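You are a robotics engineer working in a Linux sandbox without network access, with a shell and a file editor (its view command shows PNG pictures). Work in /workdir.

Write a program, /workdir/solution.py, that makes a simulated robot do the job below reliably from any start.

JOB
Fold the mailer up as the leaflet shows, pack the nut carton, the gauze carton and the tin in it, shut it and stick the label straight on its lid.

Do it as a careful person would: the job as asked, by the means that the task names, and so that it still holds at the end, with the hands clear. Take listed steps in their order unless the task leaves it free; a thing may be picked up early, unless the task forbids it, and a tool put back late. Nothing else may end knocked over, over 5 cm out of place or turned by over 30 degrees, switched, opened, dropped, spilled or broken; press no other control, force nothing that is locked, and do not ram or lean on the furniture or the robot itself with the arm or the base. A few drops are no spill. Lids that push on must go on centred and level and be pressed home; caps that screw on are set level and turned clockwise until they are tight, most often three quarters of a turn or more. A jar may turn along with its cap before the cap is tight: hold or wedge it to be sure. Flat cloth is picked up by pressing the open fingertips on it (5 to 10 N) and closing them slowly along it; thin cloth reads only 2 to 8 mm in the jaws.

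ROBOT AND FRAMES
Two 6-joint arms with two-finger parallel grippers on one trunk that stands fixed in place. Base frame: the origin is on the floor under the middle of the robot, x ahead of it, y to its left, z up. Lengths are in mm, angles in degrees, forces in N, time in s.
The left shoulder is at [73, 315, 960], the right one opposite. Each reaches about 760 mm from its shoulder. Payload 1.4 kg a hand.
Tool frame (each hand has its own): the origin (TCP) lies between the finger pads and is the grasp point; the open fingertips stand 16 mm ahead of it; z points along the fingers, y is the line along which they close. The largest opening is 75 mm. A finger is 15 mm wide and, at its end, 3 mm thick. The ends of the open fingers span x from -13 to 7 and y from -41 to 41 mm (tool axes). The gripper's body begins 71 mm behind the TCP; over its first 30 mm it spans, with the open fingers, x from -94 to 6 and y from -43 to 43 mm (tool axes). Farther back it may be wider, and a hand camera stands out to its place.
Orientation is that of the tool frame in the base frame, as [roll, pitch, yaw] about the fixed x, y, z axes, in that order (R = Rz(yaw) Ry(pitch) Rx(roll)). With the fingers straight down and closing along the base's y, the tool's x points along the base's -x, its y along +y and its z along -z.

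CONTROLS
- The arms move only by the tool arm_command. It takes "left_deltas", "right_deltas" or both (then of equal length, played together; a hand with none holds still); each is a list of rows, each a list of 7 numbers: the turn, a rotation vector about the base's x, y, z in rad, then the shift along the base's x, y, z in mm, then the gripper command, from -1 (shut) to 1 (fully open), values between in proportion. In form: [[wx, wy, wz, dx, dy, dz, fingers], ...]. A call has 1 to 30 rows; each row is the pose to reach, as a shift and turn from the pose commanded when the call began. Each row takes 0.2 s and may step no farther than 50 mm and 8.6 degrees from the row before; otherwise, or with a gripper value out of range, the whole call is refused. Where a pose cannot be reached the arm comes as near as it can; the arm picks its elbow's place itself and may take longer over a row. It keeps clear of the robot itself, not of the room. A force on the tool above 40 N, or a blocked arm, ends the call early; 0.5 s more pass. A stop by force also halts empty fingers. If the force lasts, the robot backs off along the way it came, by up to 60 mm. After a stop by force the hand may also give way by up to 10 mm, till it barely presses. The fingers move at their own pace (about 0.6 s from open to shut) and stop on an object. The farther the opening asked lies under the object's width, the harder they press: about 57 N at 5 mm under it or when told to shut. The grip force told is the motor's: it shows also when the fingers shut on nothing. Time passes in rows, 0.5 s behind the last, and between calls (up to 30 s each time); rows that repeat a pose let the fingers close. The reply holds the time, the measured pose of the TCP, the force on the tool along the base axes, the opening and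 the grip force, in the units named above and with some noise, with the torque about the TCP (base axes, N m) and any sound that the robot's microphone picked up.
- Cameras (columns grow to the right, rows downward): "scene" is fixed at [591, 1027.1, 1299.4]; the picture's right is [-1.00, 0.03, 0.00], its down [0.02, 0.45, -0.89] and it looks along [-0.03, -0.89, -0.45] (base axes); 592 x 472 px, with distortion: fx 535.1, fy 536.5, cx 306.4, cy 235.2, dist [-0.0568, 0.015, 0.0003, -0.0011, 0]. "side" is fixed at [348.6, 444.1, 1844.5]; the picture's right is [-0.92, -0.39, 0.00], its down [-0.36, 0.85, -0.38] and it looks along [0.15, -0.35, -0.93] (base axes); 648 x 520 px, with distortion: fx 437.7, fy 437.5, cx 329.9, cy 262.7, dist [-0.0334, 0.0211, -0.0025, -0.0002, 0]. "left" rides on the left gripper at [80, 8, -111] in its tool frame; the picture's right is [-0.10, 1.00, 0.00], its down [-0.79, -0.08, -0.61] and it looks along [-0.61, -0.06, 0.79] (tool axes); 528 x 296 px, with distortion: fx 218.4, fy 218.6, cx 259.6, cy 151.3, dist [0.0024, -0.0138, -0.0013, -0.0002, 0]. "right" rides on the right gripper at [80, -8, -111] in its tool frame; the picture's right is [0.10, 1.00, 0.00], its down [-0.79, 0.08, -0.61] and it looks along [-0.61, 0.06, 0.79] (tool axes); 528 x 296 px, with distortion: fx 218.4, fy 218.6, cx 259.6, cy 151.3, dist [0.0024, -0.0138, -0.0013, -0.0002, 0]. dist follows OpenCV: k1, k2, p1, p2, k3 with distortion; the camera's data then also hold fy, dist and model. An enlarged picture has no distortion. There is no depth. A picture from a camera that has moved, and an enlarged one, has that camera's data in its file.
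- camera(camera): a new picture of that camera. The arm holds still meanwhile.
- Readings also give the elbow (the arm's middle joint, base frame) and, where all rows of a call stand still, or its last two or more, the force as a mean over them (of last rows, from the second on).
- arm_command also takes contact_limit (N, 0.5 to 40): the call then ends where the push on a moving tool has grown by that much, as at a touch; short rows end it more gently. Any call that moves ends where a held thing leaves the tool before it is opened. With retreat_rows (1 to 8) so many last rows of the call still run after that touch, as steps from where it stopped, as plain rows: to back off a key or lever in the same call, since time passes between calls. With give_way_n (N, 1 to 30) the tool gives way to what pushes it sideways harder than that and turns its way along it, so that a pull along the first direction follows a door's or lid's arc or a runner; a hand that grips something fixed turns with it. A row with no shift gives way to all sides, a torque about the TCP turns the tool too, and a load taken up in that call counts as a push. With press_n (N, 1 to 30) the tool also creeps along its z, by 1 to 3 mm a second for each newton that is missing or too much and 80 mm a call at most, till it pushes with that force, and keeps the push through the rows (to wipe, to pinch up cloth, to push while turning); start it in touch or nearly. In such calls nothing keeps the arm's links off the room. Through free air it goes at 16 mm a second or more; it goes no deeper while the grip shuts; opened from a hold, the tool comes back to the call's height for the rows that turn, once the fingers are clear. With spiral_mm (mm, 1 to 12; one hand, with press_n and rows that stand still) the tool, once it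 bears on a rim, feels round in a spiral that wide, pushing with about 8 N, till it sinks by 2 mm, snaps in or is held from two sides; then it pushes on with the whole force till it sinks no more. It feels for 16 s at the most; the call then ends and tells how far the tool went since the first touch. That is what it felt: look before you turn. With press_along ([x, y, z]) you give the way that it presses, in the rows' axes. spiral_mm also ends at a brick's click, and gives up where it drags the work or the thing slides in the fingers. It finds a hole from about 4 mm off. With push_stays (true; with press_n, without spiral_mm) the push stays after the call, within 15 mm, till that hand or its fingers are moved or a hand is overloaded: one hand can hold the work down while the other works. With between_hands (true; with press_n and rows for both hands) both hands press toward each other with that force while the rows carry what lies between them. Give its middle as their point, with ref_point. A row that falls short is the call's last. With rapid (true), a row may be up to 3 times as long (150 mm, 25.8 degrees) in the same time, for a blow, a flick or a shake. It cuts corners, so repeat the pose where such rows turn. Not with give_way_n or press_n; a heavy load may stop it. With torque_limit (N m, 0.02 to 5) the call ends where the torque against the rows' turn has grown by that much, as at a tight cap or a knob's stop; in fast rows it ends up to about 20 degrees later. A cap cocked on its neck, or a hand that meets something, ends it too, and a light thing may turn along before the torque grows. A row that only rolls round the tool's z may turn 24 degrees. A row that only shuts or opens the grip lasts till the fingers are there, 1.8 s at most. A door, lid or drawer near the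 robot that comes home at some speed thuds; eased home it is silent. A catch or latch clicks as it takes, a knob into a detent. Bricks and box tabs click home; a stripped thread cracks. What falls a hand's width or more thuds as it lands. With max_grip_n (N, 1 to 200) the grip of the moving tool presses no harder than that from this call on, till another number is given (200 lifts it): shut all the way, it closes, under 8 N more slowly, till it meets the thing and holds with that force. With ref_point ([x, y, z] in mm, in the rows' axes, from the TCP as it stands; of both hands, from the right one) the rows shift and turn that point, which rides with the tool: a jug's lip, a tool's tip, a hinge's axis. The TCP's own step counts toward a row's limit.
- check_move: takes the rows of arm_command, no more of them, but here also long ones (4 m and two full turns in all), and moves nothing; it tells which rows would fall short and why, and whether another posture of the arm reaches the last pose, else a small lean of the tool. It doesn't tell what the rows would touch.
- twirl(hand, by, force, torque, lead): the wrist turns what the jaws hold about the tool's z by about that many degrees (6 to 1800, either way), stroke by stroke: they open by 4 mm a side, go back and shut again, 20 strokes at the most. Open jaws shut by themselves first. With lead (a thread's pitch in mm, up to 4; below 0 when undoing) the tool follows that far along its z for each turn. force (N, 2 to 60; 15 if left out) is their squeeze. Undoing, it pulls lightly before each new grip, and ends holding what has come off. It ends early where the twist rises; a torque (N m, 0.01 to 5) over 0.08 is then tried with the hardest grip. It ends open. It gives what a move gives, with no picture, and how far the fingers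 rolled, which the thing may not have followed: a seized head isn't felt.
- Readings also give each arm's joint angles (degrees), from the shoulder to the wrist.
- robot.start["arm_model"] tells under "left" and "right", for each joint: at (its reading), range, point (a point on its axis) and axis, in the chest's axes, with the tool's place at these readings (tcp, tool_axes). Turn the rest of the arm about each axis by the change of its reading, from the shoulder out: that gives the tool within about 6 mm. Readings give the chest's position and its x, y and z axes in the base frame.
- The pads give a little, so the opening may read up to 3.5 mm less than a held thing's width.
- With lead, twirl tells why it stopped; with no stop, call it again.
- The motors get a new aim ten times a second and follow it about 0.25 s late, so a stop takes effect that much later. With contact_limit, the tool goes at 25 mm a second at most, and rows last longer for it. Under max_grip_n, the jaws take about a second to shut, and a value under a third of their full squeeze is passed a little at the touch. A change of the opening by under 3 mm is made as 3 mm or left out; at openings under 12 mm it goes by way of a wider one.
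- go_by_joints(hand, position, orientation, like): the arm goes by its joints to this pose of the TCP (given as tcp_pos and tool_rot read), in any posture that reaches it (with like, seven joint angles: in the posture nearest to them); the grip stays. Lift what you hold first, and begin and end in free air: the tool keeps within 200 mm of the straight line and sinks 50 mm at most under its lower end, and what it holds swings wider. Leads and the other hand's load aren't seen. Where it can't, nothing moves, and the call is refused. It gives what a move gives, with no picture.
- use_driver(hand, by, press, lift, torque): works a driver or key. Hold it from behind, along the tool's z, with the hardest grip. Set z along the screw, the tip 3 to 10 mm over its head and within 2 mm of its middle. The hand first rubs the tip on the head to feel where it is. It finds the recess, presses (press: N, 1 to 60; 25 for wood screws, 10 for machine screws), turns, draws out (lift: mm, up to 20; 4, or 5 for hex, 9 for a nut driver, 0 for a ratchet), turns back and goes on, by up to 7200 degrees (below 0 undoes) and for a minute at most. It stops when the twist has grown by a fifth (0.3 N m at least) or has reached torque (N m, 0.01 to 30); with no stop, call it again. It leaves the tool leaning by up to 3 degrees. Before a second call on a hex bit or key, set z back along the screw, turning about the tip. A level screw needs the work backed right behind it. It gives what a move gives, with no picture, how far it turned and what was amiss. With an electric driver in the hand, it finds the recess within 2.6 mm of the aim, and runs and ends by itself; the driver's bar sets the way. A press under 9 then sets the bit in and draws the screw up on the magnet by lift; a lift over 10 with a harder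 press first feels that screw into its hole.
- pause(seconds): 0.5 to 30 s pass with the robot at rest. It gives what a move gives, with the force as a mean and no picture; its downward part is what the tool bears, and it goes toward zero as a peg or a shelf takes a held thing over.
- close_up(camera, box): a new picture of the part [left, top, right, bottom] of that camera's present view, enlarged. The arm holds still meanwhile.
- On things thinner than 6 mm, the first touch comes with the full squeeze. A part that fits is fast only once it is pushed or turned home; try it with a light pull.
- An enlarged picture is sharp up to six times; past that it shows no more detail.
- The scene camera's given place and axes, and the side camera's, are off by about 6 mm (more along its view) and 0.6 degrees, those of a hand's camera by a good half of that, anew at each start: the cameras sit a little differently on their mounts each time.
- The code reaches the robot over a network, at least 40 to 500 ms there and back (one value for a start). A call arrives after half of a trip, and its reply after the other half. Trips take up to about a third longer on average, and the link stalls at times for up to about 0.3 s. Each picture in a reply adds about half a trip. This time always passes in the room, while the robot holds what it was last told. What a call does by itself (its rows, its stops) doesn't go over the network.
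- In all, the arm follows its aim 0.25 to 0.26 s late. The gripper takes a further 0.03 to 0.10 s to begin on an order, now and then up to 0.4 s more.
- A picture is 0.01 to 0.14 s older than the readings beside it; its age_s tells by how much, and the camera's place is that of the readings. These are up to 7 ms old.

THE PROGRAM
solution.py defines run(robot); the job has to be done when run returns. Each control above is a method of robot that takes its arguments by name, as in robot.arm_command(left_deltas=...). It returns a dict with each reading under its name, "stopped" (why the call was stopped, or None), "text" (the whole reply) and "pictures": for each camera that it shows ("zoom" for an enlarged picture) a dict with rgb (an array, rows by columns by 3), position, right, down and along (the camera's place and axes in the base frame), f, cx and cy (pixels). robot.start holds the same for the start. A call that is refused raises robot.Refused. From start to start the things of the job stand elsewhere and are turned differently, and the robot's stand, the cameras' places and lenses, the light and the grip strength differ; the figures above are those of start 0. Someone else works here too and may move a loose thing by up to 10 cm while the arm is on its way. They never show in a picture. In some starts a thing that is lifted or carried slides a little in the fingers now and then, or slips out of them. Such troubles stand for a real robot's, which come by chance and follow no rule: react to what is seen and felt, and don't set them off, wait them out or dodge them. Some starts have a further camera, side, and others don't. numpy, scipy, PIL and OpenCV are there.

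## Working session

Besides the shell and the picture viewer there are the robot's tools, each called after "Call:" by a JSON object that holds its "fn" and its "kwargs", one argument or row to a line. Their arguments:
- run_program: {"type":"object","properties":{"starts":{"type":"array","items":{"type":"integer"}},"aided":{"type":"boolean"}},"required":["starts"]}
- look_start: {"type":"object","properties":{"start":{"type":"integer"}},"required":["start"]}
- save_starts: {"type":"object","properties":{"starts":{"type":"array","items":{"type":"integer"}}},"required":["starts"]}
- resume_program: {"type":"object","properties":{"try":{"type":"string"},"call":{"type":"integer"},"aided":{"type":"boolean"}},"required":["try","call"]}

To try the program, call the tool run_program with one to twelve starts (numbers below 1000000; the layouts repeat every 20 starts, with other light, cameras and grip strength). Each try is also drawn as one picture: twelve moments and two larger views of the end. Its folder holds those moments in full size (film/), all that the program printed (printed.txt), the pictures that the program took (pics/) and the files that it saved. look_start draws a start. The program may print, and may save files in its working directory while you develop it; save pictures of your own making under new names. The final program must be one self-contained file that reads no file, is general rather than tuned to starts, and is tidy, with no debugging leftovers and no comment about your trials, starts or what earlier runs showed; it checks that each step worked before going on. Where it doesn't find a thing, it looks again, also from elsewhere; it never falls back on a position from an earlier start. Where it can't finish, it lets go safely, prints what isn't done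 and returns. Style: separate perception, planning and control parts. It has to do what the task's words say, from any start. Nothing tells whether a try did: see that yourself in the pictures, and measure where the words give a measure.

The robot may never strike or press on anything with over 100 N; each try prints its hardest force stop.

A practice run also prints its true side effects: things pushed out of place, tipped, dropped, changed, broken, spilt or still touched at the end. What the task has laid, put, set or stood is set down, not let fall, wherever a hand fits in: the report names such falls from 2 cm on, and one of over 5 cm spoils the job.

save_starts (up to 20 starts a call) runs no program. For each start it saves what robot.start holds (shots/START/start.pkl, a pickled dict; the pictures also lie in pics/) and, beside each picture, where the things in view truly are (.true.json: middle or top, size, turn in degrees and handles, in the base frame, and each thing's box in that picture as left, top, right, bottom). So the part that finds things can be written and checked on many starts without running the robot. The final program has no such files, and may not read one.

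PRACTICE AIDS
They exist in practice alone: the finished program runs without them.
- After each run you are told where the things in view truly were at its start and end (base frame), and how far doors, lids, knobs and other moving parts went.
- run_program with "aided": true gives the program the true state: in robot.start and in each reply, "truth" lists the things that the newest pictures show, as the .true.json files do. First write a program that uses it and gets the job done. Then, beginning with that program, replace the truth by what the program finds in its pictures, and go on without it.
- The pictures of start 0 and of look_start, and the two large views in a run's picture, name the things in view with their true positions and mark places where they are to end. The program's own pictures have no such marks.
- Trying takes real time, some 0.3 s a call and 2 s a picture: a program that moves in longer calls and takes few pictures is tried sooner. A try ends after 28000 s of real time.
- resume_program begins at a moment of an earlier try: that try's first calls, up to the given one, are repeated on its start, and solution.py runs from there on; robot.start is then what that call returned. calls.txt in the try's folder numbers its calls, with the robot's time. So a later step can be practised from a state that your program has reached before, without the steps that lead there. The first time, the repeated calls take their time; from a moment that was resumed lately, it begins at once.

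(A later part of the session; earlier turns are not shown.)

```bash
cd /workdir && cat tools/ck.py - > b.py <<'EOF'
for s in (40,41,43,45,48,51,56,57,58):
    w,p,j=ck(f'088_start{s}','pack_items')
    print(s,w.x[[0,1,5]].round(),[round(cost(p,'left',packing(w,n,j['found'][n])),1) for n in ITEMS],[round(cost(p,'left',packing(w,n,j['found'][n],BOX_PLACE)),1) for n in ITEMS])
EOF
python3 b.py | sed 's/np.float64//g'; cat mk2.sh; cat > /tmp/e.py <<'EOF'
class X(DevJob):
    def crease(s,hand,work,name):
        if name!='back_earR': return DevJob.crease(s,hand,work,name)
        rig=s.rig;top=max(range(len(work)),key=lambda i:work[i].folds.get(name,-90));s.approach(hand,work[0])
        for i in range(1,top+1):
            rig.move({hand:work[i:i+1]},speed=6)
            if 3<i<8: s.trace(f'ear{work[i].folds[name]:.0f}',hand);rig.snap(hand,tag='ear')
        rig.wait(10);rig.move({hand:work[top+1:]},speed=8);s.world.expect(name,90,10)
@guarded
def run(robot):
    j=resumed(robot);j.__class__=X
    if j.world.locked: j.go('build_right_side','pack_items')
    else: j.go('build_left_side','pack_items')
EOF
./mk2.sh 088_start42:build_right_side 088_start54:build_right_side 088_start40:build_left_side < /tmp/e.py
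```

```text
40 [383.  60. -90.] [(2.3), (1.7), (1.1)] [(2.4), (1.7), (1.1)]
41 [381. 109. -91.] [(1.6), (1.6), (3.3)] [(1.7), (1.7), (3.3)]
43 [380.  63. -90.] [(2.1), (1.5), (1.7)] [(1.5), (1.5), (1.7)]
45 [384.  35. -91.] [(1.7), (1.6), (1.4)] [(1.7), (1.6), (1.4)]
48 [380. 126. -91.] [(1.7), (2.5), (1.4)] [(1.7), (1.6), (1.4)]
51 [377. -30. -87.] [(1.7), (1.7), (6.6)] [(1.6), (1.6), inf]
56 [382.  84. -91.] [(2.8), (1.9), (1.0)] [(2.8), (1.9), (1.0)]
57 [382.   8. -91.] [inf, (1.5), (1.6)] [inf, (1.5), (1.6)]
58 [384.  92. -92.] [(1.5), (1.7), (1.6)] [(1.6), (1.6), (1.6)]
#!/bin/bash
# usage: mk2.sh run1:ck1 run2:ck2 ... < experiment ; CK is chosen by the robot's time
cd /workdir
./mk.sh < /dev/null
python3 - "$@" <<'PY'
import sys,glob,zlib,base64
out={}
for a in sys.argv[1:]:
    r,c=a.split(':');d=glob.glob(f'runs/{r}*')[0];f=sorted(glob.glob(f'{d}/ck_{c}_*.pkl'))[0];t=float(f.split('_')[-1][:-4])
    L=[l.split() for l in open(d+'/calls.txt') if l.split() and l.split()[0].isdigit()]
    print('resume',d.split('/')[1],'call',min(L[::-1],key=lambda l:abs(float(l[1])-t)-1e-3*('pause' in l[2]))[:3],t)
    out[t]=base64.b64encode(zlib.compress(open(f,'rb').read())).decode()
open('solution.py','a').write(f"\nCKS={out!r}\n")
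PY
cat >> solution.py
resume 088_start42 call ['332', '907.8', 's'] 907.8
resume 088_start54 call ['312', '763.0', 's'] 763.0
resume 088_start40 call ['221', '571.5', 's'] 571.5
```

Call:
{"fn": "resume_program", "kwargs": {
  "try": "088_start42",
  "call": 332,
  "aided": true
}}

```text
start 42: the program ran to its end; ended at 1420 s after 211 calls; force stops 0; side effects: none; picture: runs/089_start42/film.png
truly, at the start (base frame, mm): mailer middle [486.0, 130.0, 741.0], turned -148.0 degrees; nut carton middle [454.0, 446.0, 758.0], turned 98.0 degrees; mailer inside top [488.0, 127.0, 743.0], turned -148.0 degrees; gauze carton middle [380.0, 435.0, 758.0], turned 98.0 degrees; tin middle [303.0, 424.0, 758.0], turned 98.0 degrees; label middle [459.0, -263.0, 815.0], turned -83.0 degrees; order parts board middle [380.0, 435.0, 745.0], turned 98.0 degrees; label feeder middle [499.0, -258.0, 777.0], turned -83.0 degrees; mailer right front ear middle [347.0, 148.0, 741.0], turned to -0.0 degrees (shut 90.0, open 0.0); mailer front wall middle [439.0, 206.0, 741.0], turned to 0.0 degrees (shut 90.0, open 0.0); mailer left front ear middle [532.0, 262.0, 741.0], turned to -0.0 degrees (shut 90.0, open 0.0); mailer right outer wall middle [381.0, 65.0, 741.0], turned to -0.0 degrees (shut 90.0, open 0.0); mailer right wall top middle [347.0, 44.0, 741.0], turned to 0.0 degrees (shut 90.0, open 0.0); mailer right inner wall middle [315.0, 24.0, 741.0], turned to 0.0 degrees (shut 90.0, open 0.0); mailer right lid wing middle [491.0, -75.0, 741.0], turned to 0.0 degrees (shut 90.0, open 0.0); mailer left outer wall middle [591.0, 195.0, 741.0], turned to -0.0 degrees (shut 90.0, open 0.0)
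truly, at the end (base frame, mm): mailer middle [388.0, 148.0, 741.0], turned -90.0 degrees; nut carton middle [386.0, 178.0, 751.0], turned 0.0 degrees; mailer inside top [392.0, 148.0, 743.0], turned -90.0 degrees; gauze carton middle [418.0, 122.0, 751.0], turned 91.0 degrees; tin middle [372.0, 121.0, 751.0], turned 52.0 degrees; label middle [459.0, -263.0, 815.0], turned -83.0 degrees; mailer tuck flap middle [440.0, 148.0, 949.0], turned to 0.2 degrees (shut 90.0, open 0.0); mailer lid middle [441.0, 148.0, 865.0], turned to 0.9 degrees (shut 90.0, open 0.0); mailer left lid wing middle [441.0, 251.0, 864.0], turned to -0.4 degrees (shut 90.0, open 0.0); mailer left wall top middle [388.0, 233.0, 813.0], turned to 81.1 degrees (shut 90.0, open 0.0); mailer front wall middle [334.0, 148.0, 777.0], turned to 90.1 degrees (shut 90.0, open 0.0); mailer right wall top middle [388.0, 63.0, 813.0], turned to 82.6 degrees (shut 90.0, open 0.0); mailer right lid wing middle [441.0, 45.0, 864.0], turned to -0.1 degrees (shut 90.0, open 0.0); mailer left front ear middle [358.0, 233.0, 776.0], turned to 89.5 degrees (shut 90.0, open 0.0); mailer left inner wall middle [388.0, 229.0, 779.0], turned to 98.3 degrees (shut 90.0, open 0.0); mailer left outer wall middle [388.0, 236.0, 777.0], turned to 89.7 degrees (shut 90.0, open 0.0)
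truly, parts that move: mailer right front ear turns from 90 (shut) to 0 (open) degrees: -0 at the start, -27.9 to 155.2 on the way, 89.5 at the end; mailer front wall turns from 90 (shut) to 0 (open) degrees: 0 at the start, -0.2 to 147 on the way, 90.1 at the end; mailer left front ear turns from 90 (shut) to 0 (open) degrees: -0 at the start, -27.9 to 154.4 on the way, 89.5 at the end; mailer right outer wall turns from 90 (shut) to 0 (open) degrees: -0 at the start, -0 to 90.1 on the way, 89.7 at the end; mailer right wall top turns from 90 (shut) to 0 (open) degrees: 0 at the start, -1.5 to 98.8 on the way, 82.6 at the end; mailer right inner wall turns from 90 (shut) to 0 (open) degrees: 0 at the start, -2.8 to 107.8 on the way, 96.8 at the end; mailer right lid wing turns from 90 (shut) to 0 (open) degrees: 0 at the start, -0.1 to 0.9 on the way, -0.1 at the end; mailer left outer wall turns from 90 (shut) to 0 (open) degrees: -0 at the start, -0 to 90.3 on the way, 89.7 at the end
```

Call:
{"fn": "resume_program", "kwargs": {
  "try": "088_start54",
  "call": 312,
  "aided": true
}}

```text
start 54: the program ran to its end; ended at 1117 s after 164 calls; force stops 0; side effects: parcel lid is still touched; parcel flap is still touched; parcel left dust is still touched; picture: runs/090_start54/film.png
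truly, at the start (base frame, mm): mailer middle [462.0, -72.0, 741.0], turned -140.0 degrees; nut carton middle [370.0, 340.0, 758.0], turned -70.0 degrees; mailer inside top [465.0, -75.0, 743.0], turned -140.0 degrees; gauze carton middle [441.0, 366.0, 758.0], turned -70.0 degrees; tin middle [514.0, 394.0, 758.0], turned -70.0 degrees; label middle [443.0, -372.0, 815.0], turned -105.0 degrees; label feeder middle [482.0, -383.0, 777.0], turned -105.0 degrees; order parts board middle [441.0, 366.0, 745.0], turned -70.0 degrees; mailer right inner wall middle [308.0, -201.0, 741.0], turned to 0.0 degrees (shut 90.0, open 0.0); mailer right wall top middle [338.0, -177.0, 741.0], turned to 0.0 degrees (shut 90.0, open 0.0); mailer right lid wing middle [497.0, -274.0, 741.0], turned to 0.0 degrees (shut 90.0, open 0.0); mailer right back ear middle [436.0, -209.0, 741.0], turned to 0.0 degrees (shut 90.0, open 0.0); mailer right outer wall middle [367.0, -152.0, 741.0], turned to -0.0 degrees (shut 90.0, open 0.0); mailer right front ear middle [322.0, -74.0, 741.0], turned to -0.0 degrees (shut 90.0, open 0.0); mailer lid middle [577.0, -207.0, 741.0], turned to -0.0 degrees (shut 90.0, open 0.0); mailer back wall middle [520.0, -140.0, 741.0], turned to -0.0 degrees (shut 90.0, open 0.0)
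truly, at the end (base frame, mm): mailer middle [397.0, 40.0, 742.0], turned -90.0 degrees; nut carton middle [370.0, 340.0, 758.0], turned -70.0 degrees; mailer inside top [401.0, 40.0, 743.0], turned -90.0 degrees; gauze carton middle [441.0, 366.0, 758.0], turned -70.0 degrees; tin middle [514.0, 394.0, 758.0], turned -70.0 degrees; label middle [443.0, -372.0, 815.0], turned -105.0 degrees; mailer left lid wing middle [444.0, 143.0, 864.0], turned to 0.3 degrees (shut 90.0, open 0.0); mailer tuck flap middle [434.0, 40.0, 948.0], turned to -0.4 degrees (shut 90.0, open 0.0); mailer lid middle [444.0, 40.0, 865.0], turned to 6.5 degrees (shut 90.0, open 0.0); mailer left wall top middle [397.0, 125.0, 813.0], turned to 80.3 degrees (shut 90.0, open 0.0); mailer left back ear middle [427.0, 125.0, 775.0], turned to 89.5 degrees (shut 90.0, open 0.0); mailer left inner wall middle [397.0, 121.0, 779.0], turned to 99.0 degrees (shut 90.0, open 0.0); mailer left outer wall middle [397.0, 128.0, 777.0], turned to 89.7 degrees (shut 90.0, open 0.0); mailer back wall middle [451.0, 40.0, 777.0], turned to 90.8 degrees (shut 90.0, open 0.0); mailer left front ear middle [367.0, 125.0, 776.0], turned to 89.5 degrees (shut 90.0, open 0.0); mailer front wall middle [343.0, 40.0, 777.0], turned to 88.9 degrees (shut 90.0, open 0.0)
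truly, parts that move: mailer right inner wall turns from 90 (shut) to 0 (open) degrees: 0 at the start, -3.9 to 138.1 on the way, 74.7 at the end; mailer right wall top turns from 90 (shut) to 0 (open) degrees: 0 at the start, -2.5 to 74.8 on the way, 41.3 at the end; mailer right lid wing turns from 90 (shut) to 0 (open) degrees: 0 at the start, -2 to 1.3 on the way, -1.5 at the end; mailer right back ear turns from 90 (shut) to 0 (open) degrees: 0 at the start, -4.7 to 153 on the way, 89.5 at the end; mailer right outer wall turns from 90 (shut) to 0 (open) degrees: -0 at the start, -0 to 90.4 on the way, 51.6 at the end; mailer right front ear turns from 90 (shut) to 0 (open) degrees: -0 at the start, -21.9 to 151.2 on the way, 89.5 at the end; mailer lid turns from 90 (shut) to 0 (open) degrees: -0 at the start, -0.2 to 15.5 on the way, 6.5 at the end; mailer back wall turns from 90 (shut) to 0 (open) degrees: -0 at the start, -0 to 101.6 on the way, 90.8 at the end
EXC Failed('the side wall does not click home') build_right_side:2575 build_side:2565 until:2381
```

Call:
{"fn": "resume_program", "kwargs": {
  "try": "088_start40",
  "call": 221,
  "aided": true
}}

```text
start 40: the program ran to its end; ended at 1372 s after 377 calls; force stops 0; side effects: none; picture: runs/091_start40/film.png
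truly, at the start (base frame, mm): mailer middle [549.0, 41.0, 741.0], turned 35.0 degrees; nut carton middle [437.0, 471.0, 758.0], turned -121.0 degrees; mailer inside top [546.0, 45.0, 743.0], turned 35.0 degrees; gauze carton middle [502.0, 433.0, 758.0], turned -121.0 degrees; tin middle [568.0, 392.0, 758.0], turned -121.0 degrees; label middle [517.0, -347.0, 815.0], turned -104.0 degrees; label feeder middle [557.0, -357.0, 777.0], turned -104.0 degrees; order parts board middle [502.0, 433.0, 745.0], turned -121.0 degrees; mailer left inner wall middle [384.0, -75.0, 741.0], turned to 0.0 degrees (shut 90.0, open 0.0); mailer tuck flap middle [398.0, 255.0, 741.0], turned to -0.0 degrees (shut 90.0, open 0.0); mailer left wall top middle [416.0, -53.0, 741.0], turned to 0.0 degrees (shut 90.0, open 0.0); mailer left front ear middle [510.0, -93.0, 741.0], turned to -0.0 degrees (shut 90.0, open 0.0)
truly, at the end (base frame, mm): mailer middle [381.0, 59.0, 741.0], turned -90.0 degrees; nut carton middle [378.0, 89.0, 751.0], turned -180.0 degrees; mailer inside top [385.0, 59.0, 743.0], turned -90.0 degrees; gauze carton middle [411.0, 31.0, 751.0], turned -91.0 degrees; tin middle [365.0, 32.0, 751.0], turned -121.0 degrees; label middle [517.0, -347.0, 815.0], turned -104.0 degrees; mailer tuck flap middle [433.0, 59.0, 949.0], turned to 0.1 degrees (shut 90.0, open 0.0); mailer lid middle [434.0, 59.0, 865.0], turned to 1.1 degrees (shut 90.0, open 0.0); mailer left lid wing middle [434.0, 162.0, 864.0], turned to 0.0 degrees (shut 90.0, open 0.0); mailer left wall top middle [381.0, 144.0, 813.0], turned to 79.9 degrees (shut 90.0, open 0.0); mailer front wall middle [328.0, 59.0, 777.0], turned to 91.1 degrees (shut 90.0, open 0.0); mailer left inner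 wall middle [381.0, 140.0, 779.0], turned to 99.4 degrees (shut 90.0, open 0.0); mailer left front ear middle [352.0, 144.0, 775.0], turned to 89.5 degrees (shut 90.0, open 0.0); mailer right wall top middle [381.0, -26.0, 813.0], turned to 80.8 degrees (shut 90.0, open 0.0); mailer left outer wall middle [381.0, 147.0, 777.0], turned to 89.7 degrees (shut 90.0, open 0.0); mailer right lid wing middle [435.0, -44.0, 864.0], turned to -0.2 degrees (shut 90.0, open 0.0)
truly, parts that move: mailer left inner wall turns from 90 (shut) to 0 (open) degrees: 0 at the start, -0.8 to 110.7 on the way, 99.4 at the end; mailer tuck flap turns from 90 (shut) to 0 (open) degrees: -0 at the start, -0.1 to 1.4 on the way, 0.1 at the end; mailer left wall top turns from 90 (shut) to 0 (open) degrees: 0 at the start, 0 to 97.3 on the way, 79.9 at the end; mailer left front ear turns from 90 (shut) to 0 (open) degrees: -0 at the start, -18.7 to 161.1 on the way, 89.5 at the end; mailer left back ear turns from 90 (shut) to 0 (open) degrees: 0 at the start, -1.3 to 161.4 on the way, 89.5 at the end; mailer left outer wall turns from 90 (shut) to 0 (open) degrees: -0 at the start, -0 to 90.4 on the way, 89.7 at the end; mailer left lid wing turns from 90 (shut) to 0 (open) degrees: 0 at the start, 0 to 0.1 on the way, 0 at the end; mailer lid turns from 90 (shut) to 0 (open) degrees: -0 at the start, -0 to 13.2 on the way, 1.1 at the end
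```

```bash
cd /workdir; for r in 089_start42 090_start54 091_start40; do echo "-- $r"; grep -h '^ear\|^roll\|^wide\|^pinch\|^palm\|FAILED\|things' runs/$r/log.txt | sed 's/ M\[[^]]*\]//' | head -19 | cut -c1-125; done
```

```text
-- 089_start42
ear27 r[122.4 48.1 28.3] e[-2.7 -0.7 4.6] F[-0. 2. 2.] 0 0 beR=18 iR=1
ear41 r[120.1 43.8 28.1] e[-4. -3.1 5. ] F[-0. 4. -2.] 0 0 beR=29
ear55 r[113.2 28.6 28.2] e[-1.6 6.4 5.8] F[-0. 4. -3.] 0 0 beR=54
ear69 r[107.8 31. 31.5] e[-2.6 0.4 3.4] F[0. 3. -2.] 0 0 beR=59
roll r[71.8 8.4 28.3] e[13. 1.9 -4.3] F[3. -4. 1.] 1 0 iR=52 oR=90 tR=98
wide 15.3 11.6 r[79.4 10.5 31.7] e[5.4 -0.2 -1.7] F[0. -1. -4.] 1 0 iR=96 tR=75 feR=90
pinch 10.0 11.1 r[82. 14.1 36.6] e[2.8 -3.8 -6.6] F[-2. 1. -3.] 1 0 iR=100 tR=80 lid=3
palm 2 9.6 4.9 r[81.1 14.7 20.4] e[3.7 -4.4 -6.9] F[-0. -1. 7.] 1 0 iR=98 tR=82
   things [('gau', [26.0, 29.0, 11.0], 2), ('tin', [28.0, -17.0, 11.0], -37), ('nut', [-30.0, -4.0, 11.0], -89), ('lab', [411
-- 090_start54
ear27 r[122.4 48. 32.1] e[-1.5 -1. 1.7] F[2. 4. -3.] 0 0 beR=19
ear41 r[119.5 44.3 30.7] e[-3.1 -3.9 2.3] F[1. 1. 2.] -1 0 beR=22
ear55 r[114.3 37.3 30.2] e[-3. -2.5 3.1] F[2. 4. -2.] -1 0 beR=40
ear69 r[107.6 29.8 30.8] e[-2.6 -0.6 2.4] F[2. 3. -3.] -1 0 beR=58
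roll r[67.4 10.9 29.6] e[17.4 -0.6 -5.6] F[1. -4. 3.] 2 0 iR=138 oR=90 tR=16 tuck=-1 lid=8
wide 13.3 3.2 r[77. 10.3 32.3] e[7.8 0. -2.3] F[-1. -1. -5.] 2 1 iR=124 tR=48
pinch 10.4 9.3 r[78.5 10.4 32.2] e[6.3 -0.1 -2.2] F[-2. -1. 0.] 2 1 tR=53
palm 0 9.7 5.0 r[79.2 12.2 17.5] e[5.6 -1.9 -4. ] F[-1. -2. 8.] 2 0 iR=120 tR=59
palm 0 9.4 3.2 r[79.2 11.3 13.5] e[5.6 -1. -4. ] F[-1. -1. 12.] 2 0 iR=119 tR=61
palm 0 9.4 2.3 r[79.2 10. 12. ] e[5.6 0.3 -5.5] F[-2. -0. 19.] 2 0 iR=116 tR=64
palm 0 9.4 2.5 r[79.4 8.9 10.5] e[5.4 1.4 -7. ] F[-1. -3. 25.] 2 0 iR=113 beR=90 tR=67
roll r[79.6 9.6 23.8] e[5.2 0.7 0.2] F[2. -3. 1.] 2 0 iR=117 tR=52
wide 13.7 0.6 r[76.1 14.9 35.1] e[8.7 -4.6 -5.1] F[-1. -1. -4.] 2 0 iR=121 B=90
pinch 9.7 3.4 r[77.9 14.8 35.3] e[6.9 -4.5 -5.3] F[0. -1. -4.] 2 0 tR=57
palm 0 9.7 3.3 r[77.9 16.9 19.6] e[6.9 -6.6 -6.1] F[-1. -1. 8.] 2 0 tR=60
palm 0 9.4 3.5 r[77.4 14.5 13.7] e[7.4 -4.2 -4.3] F[-1. -1. 11.] 2 0 iR=117 tR=62
palm 0 9.4 2.3 r[78. 13.7 12.5] e[6.8 -3.4 -6. ] F[-2. 0. 16.] 2 0 iR=115 tR=65
palm 0 9.4 2.6 r[78.3 12.1 11. ] e[6.5 -1.8 -7.5] F[-1. -1. 22.] 2 0 iR=111 tR=69
roll r[80.1 14.8 26.8] e[4.7 1.3 -0.4] F[2. -4. 2.] 1 0 tR=53
-- 091_start40
roll l[-76.7 8. 25.1] e[-8.1 2.2 -1.1] F[-1. -4. 3.] -1 0 iL=58 oL=89 beL=89 tL=97 feL=90 B=88 F=86
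wide 12.2 5.2 l[-84.2 10.3 30. ] e[-0.6 -0.1 0. ] F[-1. -1. -5.] -1 3 iL=106 tL=70 B=91
pinch 12.4 3.5 l[-85.2 17.1 37.4] e[0.4 -6.8 -7.4] F[1. -1. -3.] -1 3 iL=108
palm 0 8.5 55.0 l[-82.2 21.8 36.1] e[-2.6 -11.5 -22.7] F[-4. -8. 21.] -0 0 iL=110
palm 0 8.5 54.8 l[-81.8 19.3 32.3] e[-3. -9. -22.9] F[-3. -8. 27.] -0 0
palm 0 8.5 54.9 l[-82.1 18.5 30.7] e[-2.7 -8.2 -24.3] F[-3. -9. 32.] -0 0
roll l[-81.1 10.9 24.6] e[-3.7 -0.7 -0.6] F[-2. -4. 1.] -1 0 iL=90 tL=74 F=82
wide 13.1 4.9 l[-81.2 15.8 33.6] e[-3.6 -5.5 -3.6] F[0. -1. -5.] -1 1 iL=103 tL=71
pinch 9.2 9.4 l[-83.2 15.6 33.9] e[-1.6 -5.3 -3.9] F[1. 0. -6.] -1 1 iL=111 tL=69
palm 0 9.4 11.8 l[-82.8 14.5 27.6] e[-2. -4.2 -14.1] F[-3. -5. 18.] -1 0 iL=101 tL=79
palm 2 9.4 11.1 l[-81.6 14.8 19.7] e[-3.2 -4.5 -10.3] F[-1. -4. 18.] -1 0
ear28 r[120.4 46.4 29. ] e[-0.6 -0.5 4.1] F[1. 2. 2.] -1 0 beR=24
ear42 r[118.4 33.7 26.9] e[-1.7 5.9 7.2] F[2. 1. 2.] -1 0 beR=45
ear56 r[113. 36.9 33.1] e[-1.9 -2.3 1.6] F[2. 0. -3.] -1 0 beR=47
ear70 r[100.4 22.3 33.6] e[-0.3 3.3 2. ] F[0. 3. -3.] -1 0 beR=68
roll r[75.9 7.6 24.5] e[8.9 2.7 -0.5] F[1. -4. 2.] 0 0 iR=58 oR=90 tR=98
wide 13.6 5.3 r[82.5 8.4 29.5] e[2.3 1.9 0.5] F[-1. 1. -6.] 0 2 iR=103 feR=90 tR=71 lid=5
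pinch 9.7 5.3 r[83.8 16.5 41.5] e[1. -6.2 -11.5] F[0. -1. -2.] 0 1 iR=110 tR=69 lid=3
palm 0 10.3 8.7 r[81.6 18.4 28.7] e[3.2 -8.1 -15.2] F[2. -2. 15.] 0 0
```

```bash
cd /workdir && ls
```

```text
b.py
blank_rect.png
exp_back.py
exp_shut.py
exp_start.py
fake.py
fake_more.py
film.sh
fk.sh
hd.sh
lay.py
leaflet.png
lg.sh
lib.py
log.txt
mk.sh
mk2.sh
pics
runs
shots
solution.py
src
start0
tools
truths.pkl
```

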